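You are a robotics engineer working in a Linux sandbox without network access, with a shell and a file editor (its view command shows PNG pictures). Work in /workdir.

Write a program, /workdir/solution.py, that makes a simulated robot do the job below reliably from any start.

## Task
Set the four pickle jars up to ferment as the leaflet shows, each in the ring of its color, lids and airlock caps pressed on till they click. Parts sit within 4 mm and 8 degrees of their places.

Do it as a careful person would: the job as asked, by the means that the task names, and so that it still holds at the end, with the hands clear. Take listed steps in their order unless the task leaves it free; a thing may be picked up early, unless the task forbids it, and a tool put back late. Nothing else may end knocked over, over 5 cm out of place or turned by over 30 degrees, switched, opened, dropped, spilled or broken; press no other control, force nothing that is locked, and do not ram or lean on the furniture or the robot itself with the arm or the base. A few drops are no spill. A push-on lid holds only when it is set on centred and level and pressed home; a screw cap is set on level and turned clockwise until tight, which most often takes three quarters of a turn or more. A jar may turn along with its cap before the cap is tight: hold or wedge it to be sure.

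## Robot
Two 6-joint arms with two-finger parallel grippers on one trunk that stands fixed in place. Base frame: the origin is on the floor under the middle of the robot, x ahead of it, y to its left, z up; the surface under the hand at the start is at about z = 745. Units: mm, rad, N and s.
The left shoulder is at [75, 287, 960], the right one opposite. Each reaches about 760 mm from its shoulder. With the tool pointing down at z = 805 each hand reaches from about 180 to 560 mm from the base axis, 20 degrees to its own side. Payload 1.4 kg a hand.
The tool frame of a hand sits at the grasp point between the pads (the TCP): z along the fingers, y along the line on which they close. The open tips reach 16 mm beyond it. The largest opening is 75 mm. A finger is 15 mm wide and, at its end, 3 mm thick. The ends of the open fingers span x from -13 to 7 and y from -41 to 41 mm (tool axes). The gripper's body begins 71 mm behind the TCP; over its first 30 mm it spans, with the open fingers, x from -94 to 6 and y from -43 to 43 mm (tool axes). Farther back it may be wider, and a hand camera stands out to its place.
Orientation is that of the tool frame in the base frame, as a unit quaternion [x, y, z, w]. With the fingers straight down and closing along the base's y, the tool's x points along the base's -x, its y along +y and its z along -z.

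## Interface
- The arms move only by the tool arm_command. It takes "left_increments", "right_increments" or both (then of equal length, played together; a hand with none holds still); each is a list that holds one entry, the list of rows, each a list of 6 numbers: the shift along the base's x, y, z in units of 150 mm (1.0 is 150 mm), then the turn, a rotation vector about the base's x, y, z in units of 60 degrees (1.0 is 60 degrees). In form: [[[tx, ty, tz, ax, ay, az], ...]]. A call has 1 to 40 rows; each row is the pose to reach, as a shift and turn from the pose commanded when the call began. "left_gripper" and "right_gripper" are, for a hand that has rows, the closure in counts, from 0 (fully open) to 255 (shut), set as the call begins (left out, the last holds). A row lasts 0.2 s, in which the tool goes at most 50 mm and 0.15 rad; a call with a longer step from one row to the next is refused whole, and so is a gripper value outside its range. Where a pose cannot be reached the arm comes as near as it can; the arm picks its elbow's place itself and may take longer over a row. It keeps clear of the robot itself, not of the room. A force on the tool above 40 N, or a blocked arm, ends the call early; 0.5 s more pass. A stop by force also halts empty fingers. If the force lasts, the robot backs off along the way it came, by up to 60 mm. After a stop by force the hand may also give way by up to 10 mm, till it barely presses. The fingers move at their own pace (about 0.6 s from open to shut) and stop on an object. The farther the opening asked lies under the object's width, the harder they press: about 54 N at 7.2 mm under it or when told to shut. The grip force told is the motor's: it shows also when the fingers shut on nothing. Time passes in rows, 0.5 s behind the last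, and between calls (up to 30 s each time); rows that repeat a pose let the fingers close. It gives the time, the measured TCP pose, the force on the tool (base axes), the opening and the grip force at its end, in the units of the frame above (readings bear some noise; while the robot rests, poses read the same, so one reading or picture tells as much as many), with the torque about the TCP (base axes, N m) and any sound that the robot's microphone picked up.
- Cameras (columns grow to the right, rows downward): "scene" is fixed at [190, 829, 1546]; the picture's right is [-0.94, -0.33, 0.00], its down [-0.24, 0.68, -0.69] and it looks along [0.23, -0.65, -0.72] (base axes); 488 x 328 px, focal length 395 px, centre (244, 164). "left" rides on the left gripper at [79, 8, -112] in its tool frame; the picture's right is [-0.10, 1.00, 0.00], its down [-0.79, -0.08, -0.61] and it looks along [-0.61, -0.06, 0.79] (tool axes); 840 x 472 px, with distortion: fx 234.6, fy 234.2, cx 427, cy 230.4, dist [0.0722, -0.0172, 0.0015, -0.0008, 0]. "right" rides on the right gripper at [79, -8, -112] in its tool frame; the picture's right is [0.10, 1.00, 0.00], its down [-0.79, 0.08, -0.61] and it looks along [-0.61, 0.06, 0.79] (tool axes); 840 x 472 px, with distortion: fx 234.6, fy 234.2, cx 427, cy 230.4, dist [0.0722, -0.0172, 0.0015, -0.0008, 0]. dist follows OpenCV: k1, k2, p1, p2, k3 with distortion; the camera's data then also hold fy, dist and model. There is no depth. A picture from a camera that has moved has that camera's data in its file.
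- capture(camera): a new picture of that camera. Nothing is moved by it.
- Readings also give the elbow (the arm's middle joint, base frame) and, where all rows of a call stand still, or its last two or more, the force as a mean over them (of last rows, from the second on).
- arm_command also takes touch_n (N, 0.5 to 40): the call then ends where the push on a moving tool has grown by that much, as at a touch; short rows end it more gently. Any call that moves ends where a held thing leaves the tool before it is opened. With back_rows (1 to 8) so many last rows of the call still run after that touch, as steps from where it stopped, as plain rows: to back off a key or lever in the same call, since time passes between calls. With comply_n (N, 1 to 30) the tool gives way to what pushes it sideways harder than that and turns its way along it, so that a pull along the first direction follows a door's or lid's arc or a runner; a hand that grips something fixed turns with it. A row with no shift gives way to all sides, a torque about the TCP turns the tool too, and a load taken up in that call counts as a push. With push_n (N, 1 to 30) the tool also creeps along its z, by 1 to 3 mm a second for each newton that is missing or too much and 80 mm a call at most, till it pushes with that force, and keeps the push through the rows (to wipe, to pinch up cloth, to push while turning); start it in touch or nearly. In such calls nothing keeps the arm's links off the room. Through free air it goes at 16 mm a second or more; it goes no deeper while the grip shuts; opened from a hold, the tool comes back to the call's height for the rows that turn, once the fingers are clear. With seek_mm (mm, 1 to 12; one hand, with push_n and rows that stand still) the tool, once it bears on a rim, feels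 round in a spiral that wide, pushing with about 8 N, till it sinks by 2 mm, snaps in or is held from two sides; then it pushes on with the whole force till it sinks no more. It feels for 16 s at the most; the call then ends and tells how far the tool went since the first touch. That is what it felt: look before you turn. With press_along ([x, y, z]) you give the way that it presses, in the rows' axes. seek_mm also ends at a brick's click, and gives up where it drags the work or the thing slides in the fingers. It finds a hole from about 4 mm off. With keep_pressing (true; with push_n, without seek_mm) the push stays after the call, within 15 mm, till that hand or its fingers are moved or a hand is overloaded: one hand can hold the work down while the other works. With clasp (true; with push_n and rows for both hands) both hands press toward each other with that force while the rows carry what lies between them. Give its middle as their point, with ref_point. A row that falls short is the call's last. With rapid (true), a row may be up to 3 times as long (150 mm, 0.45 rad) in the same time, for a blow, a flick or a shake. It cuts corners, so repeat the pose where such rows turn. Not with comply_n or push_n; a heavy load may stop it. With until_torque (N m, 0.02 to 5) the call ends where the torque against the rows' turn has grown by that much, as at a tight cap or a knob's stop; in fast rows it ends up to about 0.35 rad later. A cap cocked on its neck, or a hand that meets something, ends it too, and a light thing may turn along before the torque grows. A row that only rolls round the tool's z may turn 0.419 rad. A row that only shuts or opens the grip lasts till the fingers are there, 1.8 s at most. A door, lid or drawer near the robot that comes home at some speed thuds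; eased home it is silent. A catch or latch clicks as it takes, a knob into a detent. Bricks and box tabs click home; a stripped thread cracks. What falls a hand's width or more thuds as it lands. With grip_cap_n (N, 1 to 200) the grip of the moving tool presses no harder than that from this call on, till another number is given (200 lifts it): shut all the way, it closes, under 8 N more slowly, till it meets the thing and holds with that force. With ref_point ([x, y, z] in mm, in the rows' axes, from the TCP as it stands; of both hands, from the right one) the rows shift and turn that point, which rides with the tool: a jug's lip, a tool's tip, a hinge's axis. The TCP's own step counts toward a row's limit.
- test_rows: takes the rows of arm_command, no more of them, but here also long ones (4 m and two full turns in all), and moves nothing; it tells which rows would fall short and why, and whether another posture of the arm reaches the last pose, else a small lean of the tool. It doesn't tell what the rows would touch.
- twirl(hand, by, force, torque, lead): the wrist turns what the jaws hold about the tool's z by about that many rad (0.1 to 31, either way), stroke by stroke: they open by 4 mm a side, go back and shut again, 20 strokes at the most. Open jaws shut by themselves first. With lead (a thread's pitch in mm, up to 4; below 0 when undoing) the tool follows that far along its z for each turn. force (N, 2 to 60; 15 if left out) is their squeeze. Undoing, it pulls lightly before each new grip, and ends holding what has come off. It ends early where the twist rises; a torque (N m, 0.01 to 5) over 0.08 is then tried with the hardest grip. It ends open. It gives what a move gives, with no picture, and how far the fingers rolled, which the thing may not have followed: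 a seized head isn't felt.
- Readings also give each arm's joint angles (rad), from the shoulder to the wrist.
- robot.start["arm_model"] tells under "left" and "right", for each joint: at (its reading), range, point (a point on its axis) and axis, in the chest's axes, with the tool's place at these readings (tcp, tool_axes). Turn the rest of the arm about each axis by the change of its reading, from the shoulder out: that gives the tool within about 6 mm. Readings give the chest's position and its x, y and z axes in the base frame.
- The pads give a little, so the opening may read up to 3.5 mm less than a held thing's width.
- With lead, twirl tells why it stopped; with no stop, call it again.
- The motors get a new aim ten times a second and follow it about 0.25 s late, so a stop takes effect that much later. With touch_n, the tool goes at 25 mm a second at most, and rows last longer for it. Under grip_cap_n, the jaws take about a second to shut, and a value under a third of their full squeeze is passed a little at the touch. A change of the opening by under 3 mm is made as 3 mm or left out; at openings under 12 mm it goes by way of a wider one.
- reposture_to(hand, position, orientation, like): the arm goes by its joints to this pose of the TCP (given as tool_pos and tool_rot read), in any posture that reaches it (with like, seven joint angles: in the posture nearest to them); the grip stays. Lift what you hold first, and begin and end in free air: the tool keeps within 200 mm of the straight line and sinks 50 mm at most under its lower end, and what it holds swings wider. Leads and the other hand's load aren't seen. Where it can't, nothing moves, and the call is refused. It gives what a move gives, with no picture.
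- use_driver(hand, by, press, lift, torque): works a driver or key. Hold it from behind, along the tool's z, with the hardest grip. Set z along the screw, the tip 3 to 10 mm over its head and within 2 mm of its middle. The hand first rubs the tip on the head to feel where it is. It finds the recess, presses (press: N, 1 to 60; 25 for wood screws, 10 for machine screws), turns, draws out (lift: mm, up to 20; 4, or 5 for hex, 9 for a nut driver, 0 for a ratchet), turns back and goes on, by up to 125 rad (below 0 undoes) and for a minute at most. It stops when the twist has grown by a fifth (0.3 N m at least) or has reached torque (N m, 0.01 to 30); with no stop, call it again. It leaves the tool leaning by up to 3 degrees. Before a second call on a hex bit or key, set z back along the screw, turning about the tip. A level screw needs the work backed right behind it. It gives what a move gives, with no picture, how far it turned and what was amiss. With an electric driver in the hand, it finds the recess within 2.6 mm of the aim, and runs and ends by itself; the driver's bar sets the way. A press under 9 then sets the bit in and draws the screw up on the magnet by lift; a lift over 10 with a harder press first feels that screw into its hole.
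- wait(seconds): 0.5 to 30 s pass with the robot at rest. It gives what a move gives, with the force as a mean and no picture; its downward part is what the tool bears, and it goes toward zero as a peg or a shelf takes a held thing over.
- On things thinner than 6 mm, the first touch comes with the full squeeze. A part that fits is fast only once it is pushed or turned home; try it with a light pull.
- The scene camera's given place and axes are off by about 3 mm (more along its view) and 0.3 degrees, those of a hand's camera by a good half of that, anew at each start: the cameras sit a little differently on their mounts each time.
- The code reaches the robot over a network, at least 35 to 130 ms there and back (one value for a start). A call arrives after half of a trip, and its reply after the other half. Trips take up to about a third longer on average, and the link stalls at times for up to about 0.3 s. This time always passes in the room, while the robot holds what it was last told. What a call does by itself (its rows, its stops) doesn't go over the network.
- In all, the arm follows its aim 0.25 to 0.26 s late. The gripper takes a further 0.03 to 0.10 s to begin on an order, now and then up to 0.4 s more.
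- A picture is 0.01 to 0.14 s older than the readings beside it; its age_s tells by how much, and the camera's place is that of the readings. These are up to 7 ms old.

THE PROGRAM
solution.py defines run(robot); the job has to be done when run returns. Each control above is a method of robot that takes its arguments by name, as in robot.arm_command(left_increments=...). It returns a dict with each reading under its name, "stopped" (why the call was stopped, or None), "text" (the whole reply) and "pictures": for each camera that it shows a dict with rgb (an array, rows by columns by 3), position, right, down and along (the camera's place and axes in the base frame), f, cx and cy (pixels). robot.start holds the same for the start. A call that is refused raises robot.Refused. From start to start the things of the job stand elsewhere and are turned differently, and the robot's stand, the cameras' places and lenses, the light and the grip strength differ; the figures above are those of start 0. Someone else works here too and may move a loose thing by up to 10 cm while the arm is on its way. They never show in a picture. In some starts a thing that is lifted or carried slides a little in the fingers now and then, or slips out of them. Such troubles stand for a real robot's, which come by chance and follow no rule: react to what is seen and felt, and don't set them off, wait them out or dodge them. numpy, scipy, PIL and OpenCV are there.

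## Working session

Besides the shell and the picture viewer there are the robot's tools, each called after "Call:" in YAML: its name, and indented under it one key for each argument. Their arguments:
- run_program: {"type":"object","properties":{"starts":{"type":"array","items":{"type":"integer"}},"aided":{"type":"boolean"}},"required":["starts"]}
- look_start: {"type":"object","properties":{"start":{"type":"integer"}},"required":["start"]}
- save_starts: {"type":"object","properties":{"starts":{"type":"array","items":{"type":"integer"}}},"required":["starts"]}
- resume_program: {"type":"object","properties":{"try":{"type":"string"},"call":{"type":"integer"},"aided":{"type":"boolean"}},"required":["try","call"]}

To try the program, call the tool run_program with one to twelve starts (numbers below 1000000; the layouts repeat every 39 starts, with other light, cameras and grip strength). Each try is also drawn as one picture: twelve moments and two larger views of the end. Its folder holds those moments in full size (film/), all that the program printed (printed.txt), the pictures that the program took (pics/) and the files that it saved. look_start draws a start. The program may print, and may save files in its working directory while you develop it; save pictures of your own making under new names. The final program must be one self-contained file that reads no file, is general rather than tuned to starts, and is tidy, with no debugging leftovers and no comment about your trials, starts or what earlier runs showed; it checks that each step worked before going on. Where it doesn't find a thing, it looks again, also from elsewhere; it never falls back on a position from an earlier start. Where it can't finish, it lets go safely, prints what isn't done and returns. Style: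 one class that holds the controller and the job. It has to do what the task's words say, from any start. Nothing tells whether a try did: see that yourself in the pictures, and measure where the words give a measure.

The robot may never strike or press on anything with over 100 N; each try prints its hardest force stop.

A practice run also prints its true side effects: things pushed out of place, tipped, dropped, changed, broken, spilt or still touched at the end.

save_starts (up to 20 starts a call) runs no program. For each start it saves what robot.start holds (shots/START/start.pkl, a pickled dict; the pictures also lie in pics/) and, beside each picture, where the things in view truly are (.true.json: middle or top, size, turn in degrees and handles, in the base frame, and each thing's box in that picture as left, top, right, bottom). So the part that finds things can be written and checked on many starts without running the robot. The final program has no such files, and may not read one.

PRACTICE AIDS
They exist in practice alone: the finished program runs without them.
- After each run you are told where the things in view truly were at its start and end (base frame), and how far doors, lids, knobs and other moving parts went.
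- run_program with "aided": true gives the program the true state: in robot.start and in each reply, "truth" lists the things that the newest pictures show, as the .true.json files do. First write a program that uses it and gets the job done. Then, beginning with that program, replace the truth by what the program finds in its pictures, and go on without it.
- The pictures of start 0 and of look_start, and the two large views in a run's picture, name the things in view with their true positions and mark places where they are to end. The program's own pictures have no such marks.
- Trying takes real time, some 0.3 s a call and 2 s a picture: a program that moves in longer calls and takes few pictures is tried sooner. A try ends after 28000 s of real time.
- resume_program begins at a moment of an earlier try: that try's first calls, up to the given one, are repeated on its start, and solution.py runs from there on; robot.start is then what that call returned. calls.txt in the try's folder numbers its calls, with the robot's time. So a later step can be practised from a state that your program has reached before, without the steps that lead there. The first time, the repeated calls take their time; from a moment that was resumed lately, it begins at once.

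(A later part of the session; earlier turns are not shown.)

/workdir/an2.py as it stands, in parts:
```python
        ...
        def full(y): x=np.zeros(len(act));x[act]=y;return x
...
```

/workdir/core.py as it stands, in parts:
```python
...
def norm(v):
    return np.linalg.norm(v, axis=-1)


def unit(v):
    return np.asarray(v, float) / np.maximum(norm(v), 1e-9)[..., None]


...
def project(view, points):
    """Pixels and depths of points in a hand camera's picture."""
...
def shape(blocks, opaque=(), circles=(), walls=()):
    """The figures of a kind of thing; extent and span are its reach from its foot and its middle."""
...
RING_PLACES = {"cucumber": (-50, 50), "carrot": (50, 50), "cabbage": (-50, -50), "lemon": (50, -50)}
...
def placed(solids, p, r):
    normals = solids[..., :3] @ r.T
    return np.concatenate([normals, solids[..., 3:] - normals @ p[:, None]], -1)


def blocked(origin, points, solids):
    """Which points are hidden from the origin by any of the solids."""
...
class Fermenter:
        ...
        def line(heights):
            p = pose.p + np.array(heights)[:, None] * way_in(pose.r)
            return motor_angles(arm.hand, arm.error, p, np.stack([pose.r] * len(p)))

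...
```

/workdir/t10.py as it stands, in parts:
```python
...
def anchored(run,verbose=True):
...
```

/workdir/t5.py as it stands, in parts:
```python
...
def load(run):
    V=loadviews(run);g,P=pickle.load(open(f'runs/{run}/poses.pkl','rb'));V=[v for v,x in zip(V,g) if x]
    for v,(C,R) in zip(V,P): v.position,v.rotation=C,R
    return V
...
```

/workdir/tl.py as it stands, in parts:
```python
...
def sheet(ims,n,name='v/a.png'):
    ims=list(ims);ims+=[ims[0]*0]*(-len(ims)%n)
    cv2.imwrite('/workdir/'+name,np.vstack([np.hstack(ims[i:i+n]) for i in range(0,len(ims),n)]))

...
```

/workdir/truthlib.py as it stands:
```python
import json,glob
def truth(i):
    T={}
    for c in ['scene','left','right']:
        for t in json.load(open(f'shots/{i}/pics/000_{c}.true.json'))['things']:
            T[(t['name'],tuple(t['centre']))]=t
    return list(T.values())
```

View /workdir/v/a.png

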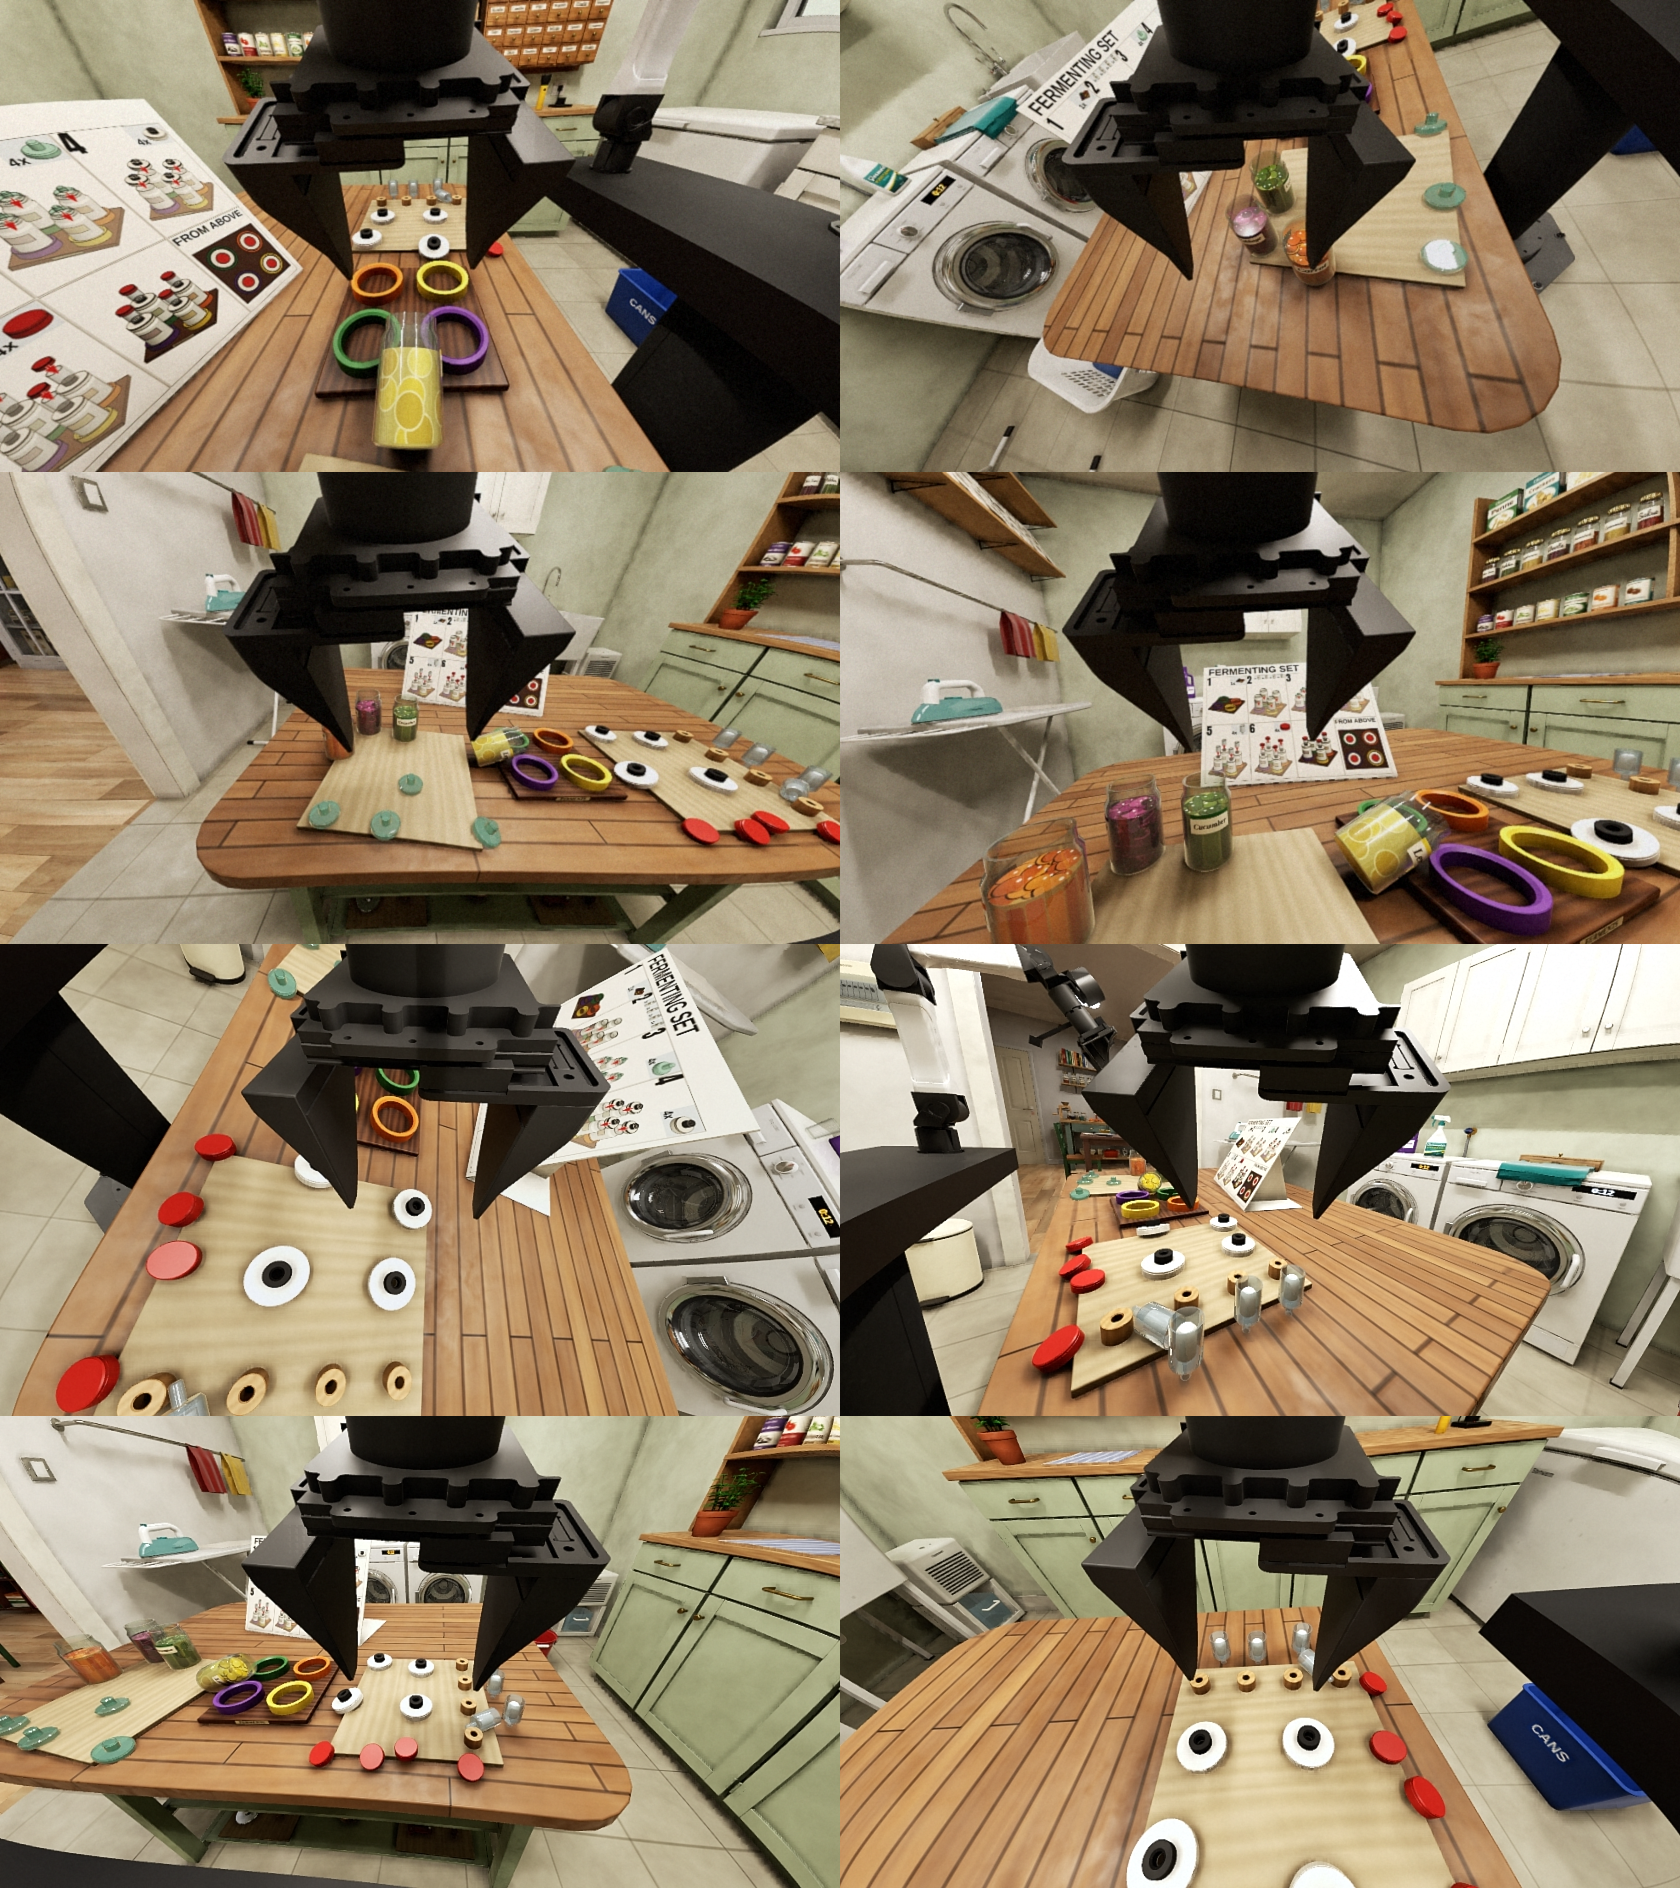

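```bash
cd /workdir; export OMP_NUM_THREADS=1; (python3 t10.py 019_start{4,7,14,16,22} > o1.txt & python3 t10.py 019_start{23,27,32,33,37} > o2.txt; wait); cat o1.txt o2.txt | grep -v '^   \['
```

```text
caddy [ -4.16 -11.3    0.79] [ 0.01 -0.18 -0.58]
019_start4 shift [-5.89 -9.66  0.07] scale 1.0015 yaw -1.08 res [0.3  0.92 0.41 0.3  1.67 0.03 0.55 0.48 0.31 0.32 0.56 0.37 0.5 ] z 0.23 t 1.0
   support [0.77 0.61 0.67 0.58 0.63 0.69 0.62 0.61 0.63 0.67 0.79 0.8  0.78]
caddy [-3.59 -4.31  4.35] [ 0.54 -0.35 -0.27]
019_start7 shift [-3.   -5.52  0.06] scale 1.0025 yaw -0.92 res [0.36 0.82 0.39 1.24 0.38 1.23 1.8  0.7  0.95 0.54 0.72 1.11 0.66] z 0.3 t 1.2
   support [0.71 0.59 0.67 0.61 0.72 0.56 0.57 0.68 0.63 0.66 0.75 0.78 0.73]
caddy [-8.17 -7.71  5.06] [-0.23 -0.41 -1.15]
019_start14 shift [-7.82 -7.84  0.09] scale 1.0012 yaw -1.11 res [0.32 0.58 0.9  0.07 0.66 0.61 0.63 0.06 0.54 0.52] z 0.26 t 0.9
   support [0.75 0.67 0.62 0.68 0.71 0.57 0.64 0.68 0.62 0.75]
caddy [  3.75 -11.35   2.13] [-0.06 -0.22 -1.24]
019_start16 shift [ 4.95 -9.88  0.07] scale 1.0006 yaw -1.28 res [0.59 0.72 0.37 0.55 0.47 0.08 0.88 0.42 0.53 0.38 0.49 0.34] z 0.22 t 1.0
   support [0.78 0.64 0.69 0.66 0.67 0.63 0.65 0.73 0.67 0.74 0.79 0.8 ]
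caddy [  2.01 -14.74  -3.55] [-0.04  0.19 -1.42]
019_start22 shift [  5.33 -12.     0.08] scale 1.0022 yaw -1.54 res [0.63 0.64 0.85 0.62 1.26 0.34 0.89 1.   0.65 1.   0.71] z 0.22 t 0.9
   support [0.78 0.72 0.62 0.7  0.59 0.76 0.67 0.66 0.72 0.66 0.85]
caddy [-4.04 -4.46 -2.73] [-0.06  0.14 -0.06]
019_start23 shift [-3.75 -4.2   0.08] scale 1.0003 yaw -0.30 res [0.49 0.6  0.31 0.61 0.21 0.27 0.2  0.02 0.57 0.11 0.3  0.2 ] z 0.24 t 1.0
   support [0.75 0.7  0.61 0.7  0.57 0.7  0.57 0.63 0.71 0.58 0.83 0.73]
caddy [-5.01  1.54  1.82] [-0.22 -0.39  0.1 ]
019_start27 shift [-3.02  1.14  0.07] scale 1.0012 yaw -0.03 res [0.46 0.51 0.48 0.14 1.27 0.21 0.54 0.69 0.48 0.32 0.39] z 0.36 t 1.1
   support [0.74 0.58 0.71 0.57 0.62 0.53 0.58 0.65 0.71 0.75 0.71]
caddy [ -0.74 -11.06  -1.24] [-0.1   0.06 -1.11]
019_start32 shift [ -0.66 -10.76   0.06] scale 1.0018 yaw -1.09 res [0.43 0.28 0.49 0.78 0.69 0.78 1.19 0.88 0.49 0.59 0.72 0.71] z 0.2 t 1.0
   support [0.76 0.6  0.73 0.63 0.62 0.59 0.7  0.66 0.74 0.64 0.8  0.81]
caddy [-1.56 16.22 -0.86] [-0.07  0.19  1.44]
019_start33 shift [-0.26 16.06  0.08] scale 1.0036 yaw 1.56 res [0.83 2.04 0.52 0.26 1.44 2.42 1.59 1.23 0.6  1.63 0.92 1.14] z 0.25 t 1.0
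   support [0.7  0.55 0.63 0.62 0.52 0.59 0.6  0.59 0.64 0.56 0.77 0.73]
caddy [-2.49 -9.89  0.51] [ 0.07  0.19 -1.11]
019_start37 shift [-0.82 -8.98  0.07] scale 1.0014 yaw -1.34 res [0.83 0.52 0.23 1.05 0.23 0.44 1.09 0.45 0.78 0.46 0.43 0.6 ] z 0.24 t 1.0
   support [0.8  0.61 0.75 0.66 0.73 0.65 0.59 0.76 0.62 0.74 0.64 0.81]
```

```bash
cd /workdir; export OMP_NUM_THREADS=1; cat > t20.py <<'E'
from t10 import *
RUNS=['019_start%d'%s for s in (4,7,14,16,22,23,27,32,33,37)]
if __name__=='__main__':
  import io,contextlib
  for run in RUNS:
    with contextlib.redirect_stdout(io.StringIO()): V,cal,F=anchored(run)
    for v in V: del v.smooth
    pickle.dump((V,cal,F),open(f'runs/{run}/anch.pkl','wb'))
    G=np.mgrid[-120:200:8,-550:550:8,745:746].reshape(3,-1).T+[F[0].p[0],F[0].p[1],0]
    M={'left':[],'right':[]}
    for v in V:
        uv,d=project(v,G);i=np.round(uv).astype(int);ok=(d>0)&(i>=0).all(1)&(i<[840,472]).all(1);i=i[ok];i=i[v.free[i[:,1],i[:,0]]>0]
        c=v.rgb[i[:,1],i[:,0]].astype(float);w=(c[:,0]>1.25*c[:,1])&(c[:,1]>1.15*c[:,2])&(c[:,0]<1.9*c[:,1])
        M[v.hand].append(np.median(c[w],0))
    for h in M: print(run,h,np.mean(M[h],0).round(),np.array(M[h])[:,0].round().astype(int))
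E
python3 t20.py
```

```text
019_start4 left [153. 103.  64.] [158 153 166 134 151 151 146 150 187 131 156]
019_start4 right [160. 110.  72.] [130 153 185 163 177 145 150 159 160 169 168]
019_start7 left [179. 123.  78.] [168 174 196 166 178 194 188 192 179 171 160]
019_start7 right [202. 143.  92.] [188 215 224 188 211 208 206 187 194 208 198]
019_start14 left [160. 110.  71.] [153 159 177 145 175 162 154 177 167 145 145]
019_start14 right [192. 135.  88.] [173 189 217 200 205 170 192 175 184 212 196]
019_start16 left [177. 122.  78.] [156 184 184 184 176 187 203 188 162 162 159]
019_start16 right [201. 140.  90.] [186 217 230 173 223 190 193 186 207 195 209]
019_start22 left [164. 114.  74.] [171 156 175 170 165 164 161 160 163 172 146]
019_start22 right [177. 128.  85.] [172 176 193 165 191 162 166 162 179 195 186]
019_start23 left [137.  98.  65.] [154 146 142 126 136 143 142 133 141 136 112]
019_start23 right [171. 125.  84.] [142 175 170 175 174 164 176 168 181 189 171]
019_start27 left [160. 112.  74.] [151 167 166 167 172 156 160 162 146 152 161]
019_start27 right [170. 120.  80.] [151 174 183 165 175 161 164 173 169 198 154]
019_start32 left [153. 108.  69.] [161 172 152 145 153 155 154 174 151 137 134]
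019_start32 right [174. 126.  83.] [145 174 184 186 192 162 174 168 175 178 170]
019_start33 left [172. 115.  73.] [178 174 199 174 156 167 176 168 164 167 173]
019_start33 right [188. 126.  80.] [184 185 205 192 172 183 192 189 186 203 180]
019_start37 left [180. 122.  78.] [196 174 203 170 198 178 182 156 186 150 188]
019_start37 right [170. 116.  73.] [143 158 206 157 168 168 175 172 164 186 177]
```

```bash
cd /workdir; export OMP_NUM_THREADS=1; cat > t21.py <<'E'
from t20 import *
from truthlib import truth
g=np.random.default_rng(0)
def skin(r0,r1,z0,z1,n=150,at=(0,0)):
    a=g.uniform(0,6.283,n);c=np.c_[np.cos(a),np.sin(a),0*a];t=g.random(n)
    P=c*(r0+(r1-r0)*t)[:,None]+UP*(z0+(z1-z0)*t)[:,None]+[*at,0]
    return P,(c if r0==r1 else np.tile(UP,(n,1)))
SK={'weight':[('weight',skin(8,20,8,8)),('weight',skin(7.5,7.5,10,22,60))],'lid':[('white',skin(15,28,13,13)),('white',skin(30,30,2,11)),('black',skin(12.7,12.7,15,24))],
 'airlock':[('airlock',skin(12,12,24,56,300))],'cap':[('cap',skin(0,16,12,12)),('cap',skin(18,18,2,10))],'jar':[('',skin(26,26,5,62)),('',skin(0,25,65,65))],
 'caddy':[('caddy',skin(0,14,15,15))]+[('caddy',skin(42,48,15,15,60,at)) for at in RING_PLACES.values()]+[('ring '+k,s) for k,at in RING_PLACES.items() for s in (skin(33.5,37,35,35,100,at),skin(38.8,38.8,18,33,100,at))]}
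def pix(v,P):
    uv,d=project(v,P);i=np.round(uv).astype(int);ok=(d>0)&(i>=0).all(1)&(i<[840,472]).all(1);i=i[ok];i=i[v.free[i[:,1],i[:,0]]>0]
    return cv2.GaussianBlur(v.rgb,(0,0),.8)[i[:,1],i[:,0]]
D={}
for run in RUNS:
    V,cal,F=pickle.load(open(f'runs/{run}/anch.pkl','rb'));names=[x['name'] for x in truth(int(run.split('start')[1])) if x['tilt']==0]
    for v in V:
        for t,nm in zip(F,names):
            if norm(t.p-v.position)>480: continue
            sol=np.concatenate([placed(u.shape.solids,u.p,u.r) for u in F if u is not t or t.kind in('lid','caddy')])+[0,0,0,.5]
            for c,(P,N) in SK[t.kind]:
                P=P@t.r.T+t.p;N=N@t.r.T;k=np.sum(N*unit(v.position-P),1)>g.uniform(.2,1,len(P));P=P[k]
                if len(P): D.setdefault(c or nm.split()[0],[]).append(pix(v,P[~blocked(v.position,P,sol)]))
        c=F[0].p
        P=np.c_[g.uniform(-110,190,1500)+c[0],g.uniform(-520,520,1500)+c[1],np.full(1500,745)];P=P[np.abs(P[:,1]-c[1])>130];x=pix(v,P);D.setdefault('ground',[]).append(x)
D={k:np.vstack(x).astype(float) for k,x in D.items()};pickle.dump(D,open('cols.pkl','wb'))
ims=[]
for k,x in D.items():
    x=x[g.permutation(len(x))[:5000]];l=np.log(x+12);im=np.full((330,460,3),128,np.uint8)
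    a,b,c=l[:,0]-l[:,1],l[:,1]-l[:,2],l.mean(1)
    for i in range(len(x)):
        cv2.circle(im,(int(70+a[i]*110),int(220-b[i]*130)),1,x[i,::-1].tolist(),-1);cv2.circle(im,(int(340+(a[i]+b[i])*55),int(320-(c[i]-3)*120)),1,x[i,::-1].tolist(),-1)
    cv2.line(im,(70,0),(70,330),(0,0,0));cv2.line(im,(0,220),(300,220),(0,0,0));cv2.putText(im,k,(100,320),0,.6,(255,255,255));ims.append(im)
sheet(ims,4)
E
python3 t21.py
```

```text
(no output)
```

View /workdir/v/a.png

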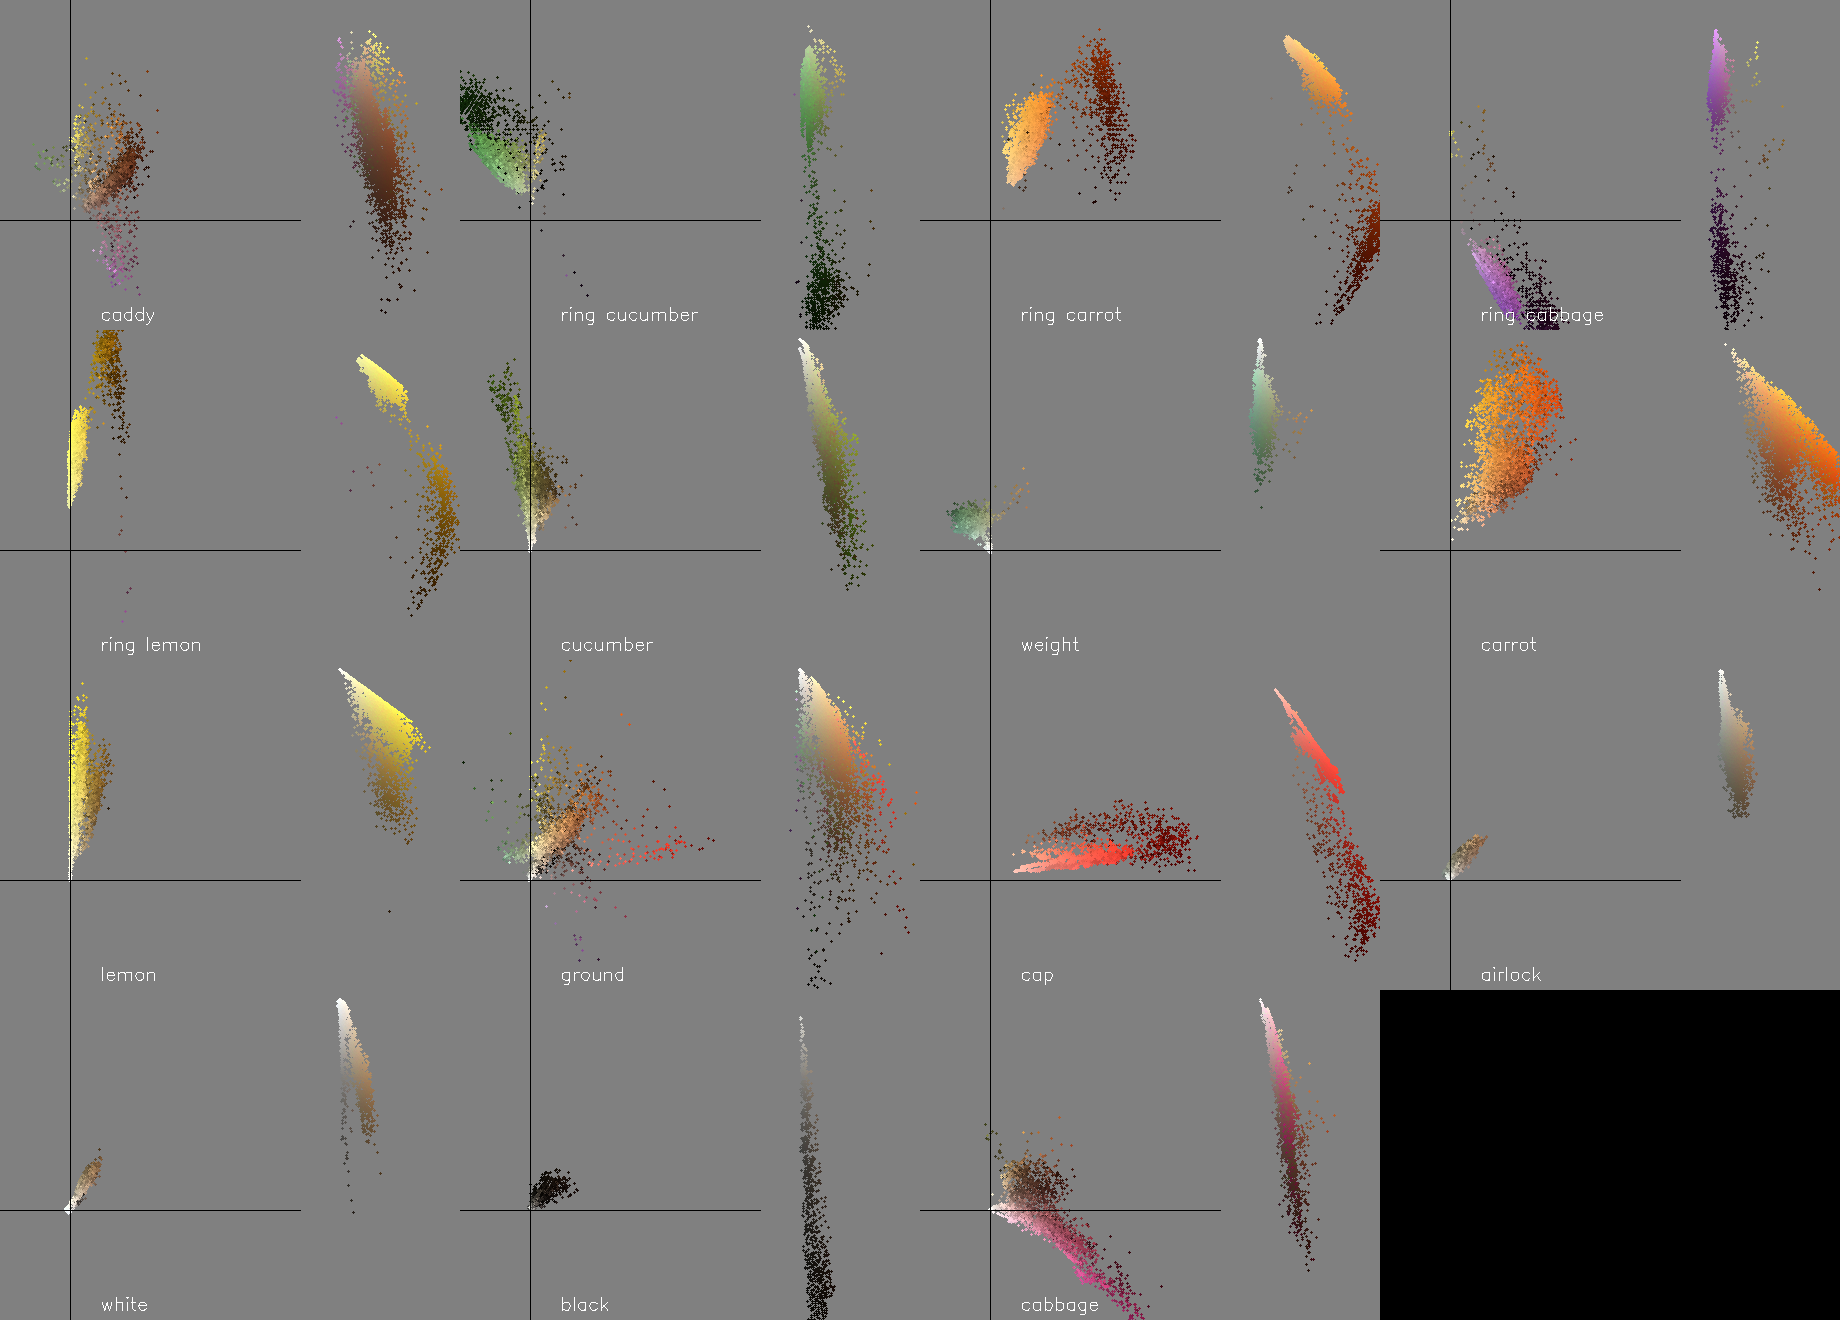

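```bash
cd /workdir; export OMP_NUM_THREADS=1; cat > t22.py <<'E'
from t20 import *
ims=[]
for run in [RUNS[i] for i in (0,2,7,8)]:
    V,cal,F=pickle.load(open(f'runs/{run}/anch.pkl','rb'))
    x=np.arange(850,200,-1.5);y=np.arange(700,-700,-1.5);P=np.stack(np.broadcast_arrays(x[:,None],y[None],755.),-1)
    A=[]
    for v in V:
        uv,d=project(v,P);uv=uv.astype(np.float32);ok=(d>0)&(cv2.remap(v.free,uv,None,0)>0)&(norm(P-v.position)<480)
        A.append(np.where(ok[...,None],cv2.remap(v.rgb,uv,None,1).astype(np.float32),np.nan))
    im=np.nan_to_num(np.nanmedian(A,0)).astype(np.uint8)[...,::-1].copy()
    for a in range(200,850,100): cv2.putText(im,str(a),(0,int((850-a)/1.5)),0,.4,(255,255,255))
    for a in range(-600,700,100): cv2.putText(im,'|'+str(a),(int((700-a)/1.5)-2,12),0,.4,(255,255,255))
    ims.append(im)
sheet(ims,2)
E
python3 t22.py 2>/dev/null
```

```text
(no output)
```

View /workdir/v/a.png

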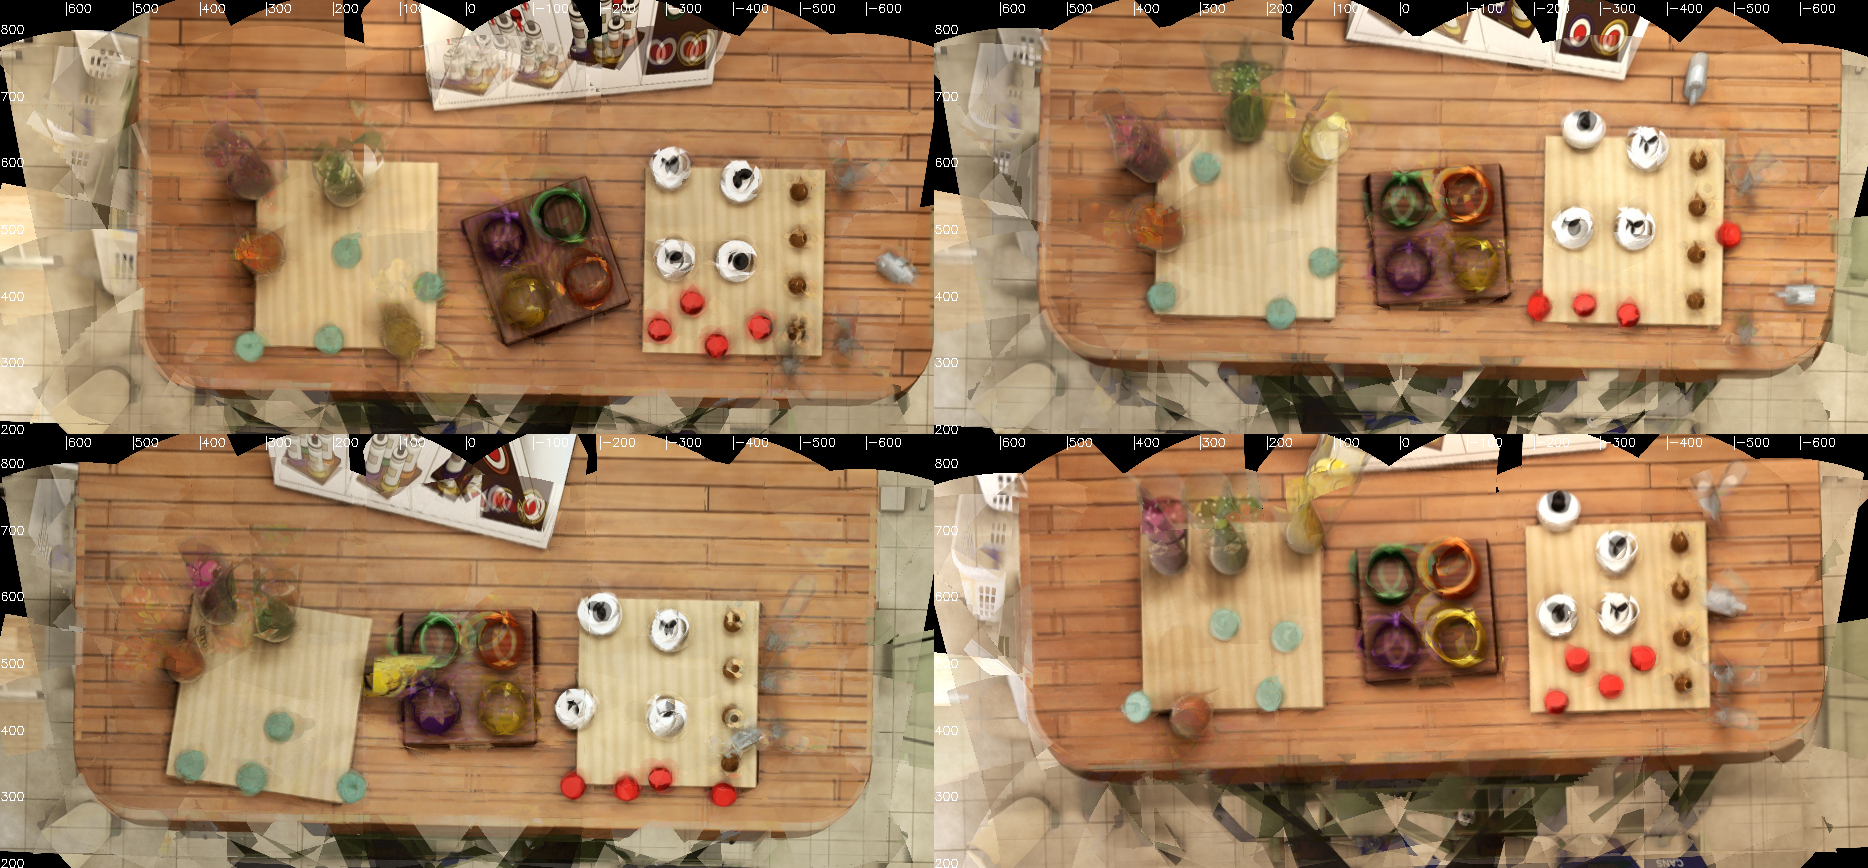

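```bash
cd /workdir; export OMP_NUM_THREADS=1
cat > t23.py <<'E'
from t20 import *
D=pickle.load(open('cols.pkl','rb'));del D['ground'];g=np.random.default_rng(0);T=[];B=[]
for run in RUNS:
    V,cal,F=pickle.load(open(f'runs/{run}/anch.pkl','rb'))
    x=np.arange(200,850,3.);y=np.arange(-700,700,3.);P=np.stack(np.broadcast_arrays(x[:,None],y[None],750.),-1)
    A=[]
    for v in V:
        uv,d=project(v,P);uv=uv.astype(np.float32);ok=(d>0)&(cv2.remap(v.free,uv,None,0)>0)&(norm(P-v.position)<480)
        A.append(np.where(ok[...,None],cv2.remap(cv2.GaussianBlur(v.rgb,(0,0),.8),uv,None,1).astype(np.float32),np.nan))
    A=np.array(A);l=np.log(np.nan_to_num(np.nanmedian(A,0))+12);a,b,c=l[...,0]-l[...,1],l[...,1]-l[...,2],l.mean(-1)
    bd=ndimage.binary_erosion((a>.05)&(a<.2)&(b>.2)&(b<.45)&(c>4.9)&(np.abs(P[...,1])<450)&(P[...,0]>F[0].p[0]-150)&(P[...,0]<F[0].p[0]+150),iterations=4)
    tb=ndimage.binary_erosion(ndimage.binary_opening(ndimage.binary_closing((a>.23)&(a<.5)&(b>.25)&(b<.6)&(c>4.4)),iterations=3),iterations=3)
    for t in F:
        far=norm(P[...,:2]-t.p[:2])>{'jar':75,'caddy':150,'airlock':45}.get(t.kind,35);bd&=far;tb&=far
    for m,L in((bd,B),(tb,T)):
        s=A[:,m].reshape(-1,3);s=s[np.isfinite(s[:,0])];L.append(s[g.permutation(len(s))[:6000]])
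D['board']=np.vstack(B);D['table']=np.vstack(T)
E={'table':D['table'],'board':D['board'],'caddy':D['caddy'],'mint':D['weight'],'white':D['white'],'black':D['black'],'grey':D['airlock'],'red':D['cap']}
for k in RING_PLACES:
    r=D['ring '+k];r=r[g.permutation(len(r))[:len(D[k])//2]];E[k]=np.vstack([D[k],r])
pickle.dump(E,open('cols2.pkl','wb'))
E
python3 t23.py 2>/dev/null
cat > pal.py <<'E'
from tl import *
from scipy.optimize import minimize
from scipy.cluster.vq import kmeans2
E=pickle.load(open(sys.argv[1],'rb'));g=np.random.default_rng(0)
N={'table':4,'board':3,'caddy':3,'mint':2,'white':2,'black':2,'grey':3,'red':4,'cucumber':4,'carrot':4,'cabbage':5,'lemon':4};PR={'table':4,'board':3}
M=np.array([[1,-1,0],[0,1,-1],[1/3]*3]).T*np.array([12,10,4])
def feat(x): return np.log(x+12.)@M
X=[];Y=[];W=[];P=[];C=[]
for i,k in enumerate(N):
    x=E[k][g.integers(len(E[k]),size=5000)];x=np.clip(x*np.exp(g.normal(0,.012,(len(x),3))+g.normal(0,.06,(len(x),1))),0,255);x=feat(x);X.append(x);Y+=[i]*len(x);W+=[PR.get(k,1)]*len(x)
    P.append(kmeans2(x,N[k],seed=1,minit='points')[0]);C+=[i]*N[k]
X=np.vstack(X);Y=np.array(Y);W=np.array(W)/np.sum(W);P0=np.vstack(P);C=np.array(C);own=C[None]==Y[:,None]
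def f(p):
    p=p.reshape(-1,3);d=X@p.T-.5*(p**2).sum(1);e=np.exp(2*(d-d.max(1,keepdims=True)));e/=e.sum(1,keepdims=True);q=(e*own).sum(1)
    L=-W@np.log(q+.02);G=-2*(W/(q+.02))[:,None]*e*(own-q[:,None])
    return L+1e-3*((p-P0)**2).sum(),(G.T@X-G.sum(0)[:,None]*p+2e-3*(p-P0)).ravel()
r=minimize(f,P0.ravel(),jac=True,method='L-BFGS-B',options=dict(maxiter=150));p=r.x.reshape(-1,3);print(r.fun)
rgb=np.clip(np.exp(p@np.linalg.inv(M))-12,0,299).round().astype(int);p=feat(rgb)
e=np.exp(-((X[:,None]-p)**2).sum(2))+1e-300;e/=e.sum(1,keepdims=True);Q=e@(C[:,None]==np.arange(len(N)))
for i,k in enumerate(N): print('%9s'%k,(Q[Y==i].mean(0)*100).round().astype(int))
print('PALETTE = {');[print(f'    "{k}": {[tuple(x) for x in rgb[C==i].tolist()]},') for i,k in enumerate(N)];print('}')
E
python3 pal.py cols2.pkl
```

```text
0.376391811732108
    table [87  4  4  0  1  0  1  0  0  3  0  0]
    board [ 5 86  0  0  2  0  3  0  2  1  0  2]
    caddy [16  1 61  0  2  0  4  0  1  2  9  3]
     mint [ 0  0  0 89  2  0  2  0  6  0  0  0]
    white [ 2  4  1  0 82  1  9  0  0  0  0  0]
    black [ 0  0  0  0  2 83 15  0  0  0  0  0]
     grey [ 2  5  2  2 13  5 69  0  1  0  0  0]
      red [ 1  0  1  0  0  0  0 96  0  0  1  0]
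 cucumber [ 1  8  0  4  8  1  4  0 68  0  0  5]
   carrot [14  3  2  0  0  0  0  1  0 74  0  5]
  cabbage [ 2  1  9  0  3  0  1  1  0  0 83  0]
    lemon [ 2  8  0  0  2  0  0  0  2  1  0 83]
PALETTE = {
    "table": [(207, 155, 113), (188, 134, 87), (133, 86, 50), (193, 141, 96)],
    "board": [(224, 200, 145), (185, 163, 112), (237, 213, 154)],
    "caddy": [(104, 66, 50), (100, 58, 37), (153, 113, 97)],
    "mint": [(111, 136, 111), (133, 151, 121)],
    "white": [(123, 108, 81), (244, 251, 279)],
    "black": [(22, 17, 13), (95, 90, 85)],
    "grey": [(117, 104, 83), (126, 120, 104), (119, 109, 91)],
    "red": [(229, 73, 58), (271, 185, 161), (199, 91, 70), (108, 14, 7)],
    "cucumber": [(104, 101, 54), (163, 167, 118), (133, 175, 107), (25, 41, 9)],
    "carrot": [(192, 104, 53), (261, 198, 111), (253, 176, 63), (163, 65, 13)],
    "cabbage": [(154, 75, 94), (86, 52, 43), (78, 21, 53), (172, 131, 134), (162, 99, 170)],
    "lemon": [(172, 148, 78), (90, 62, 6), (178, 145, 52), (254, 254, 166)],
}
```

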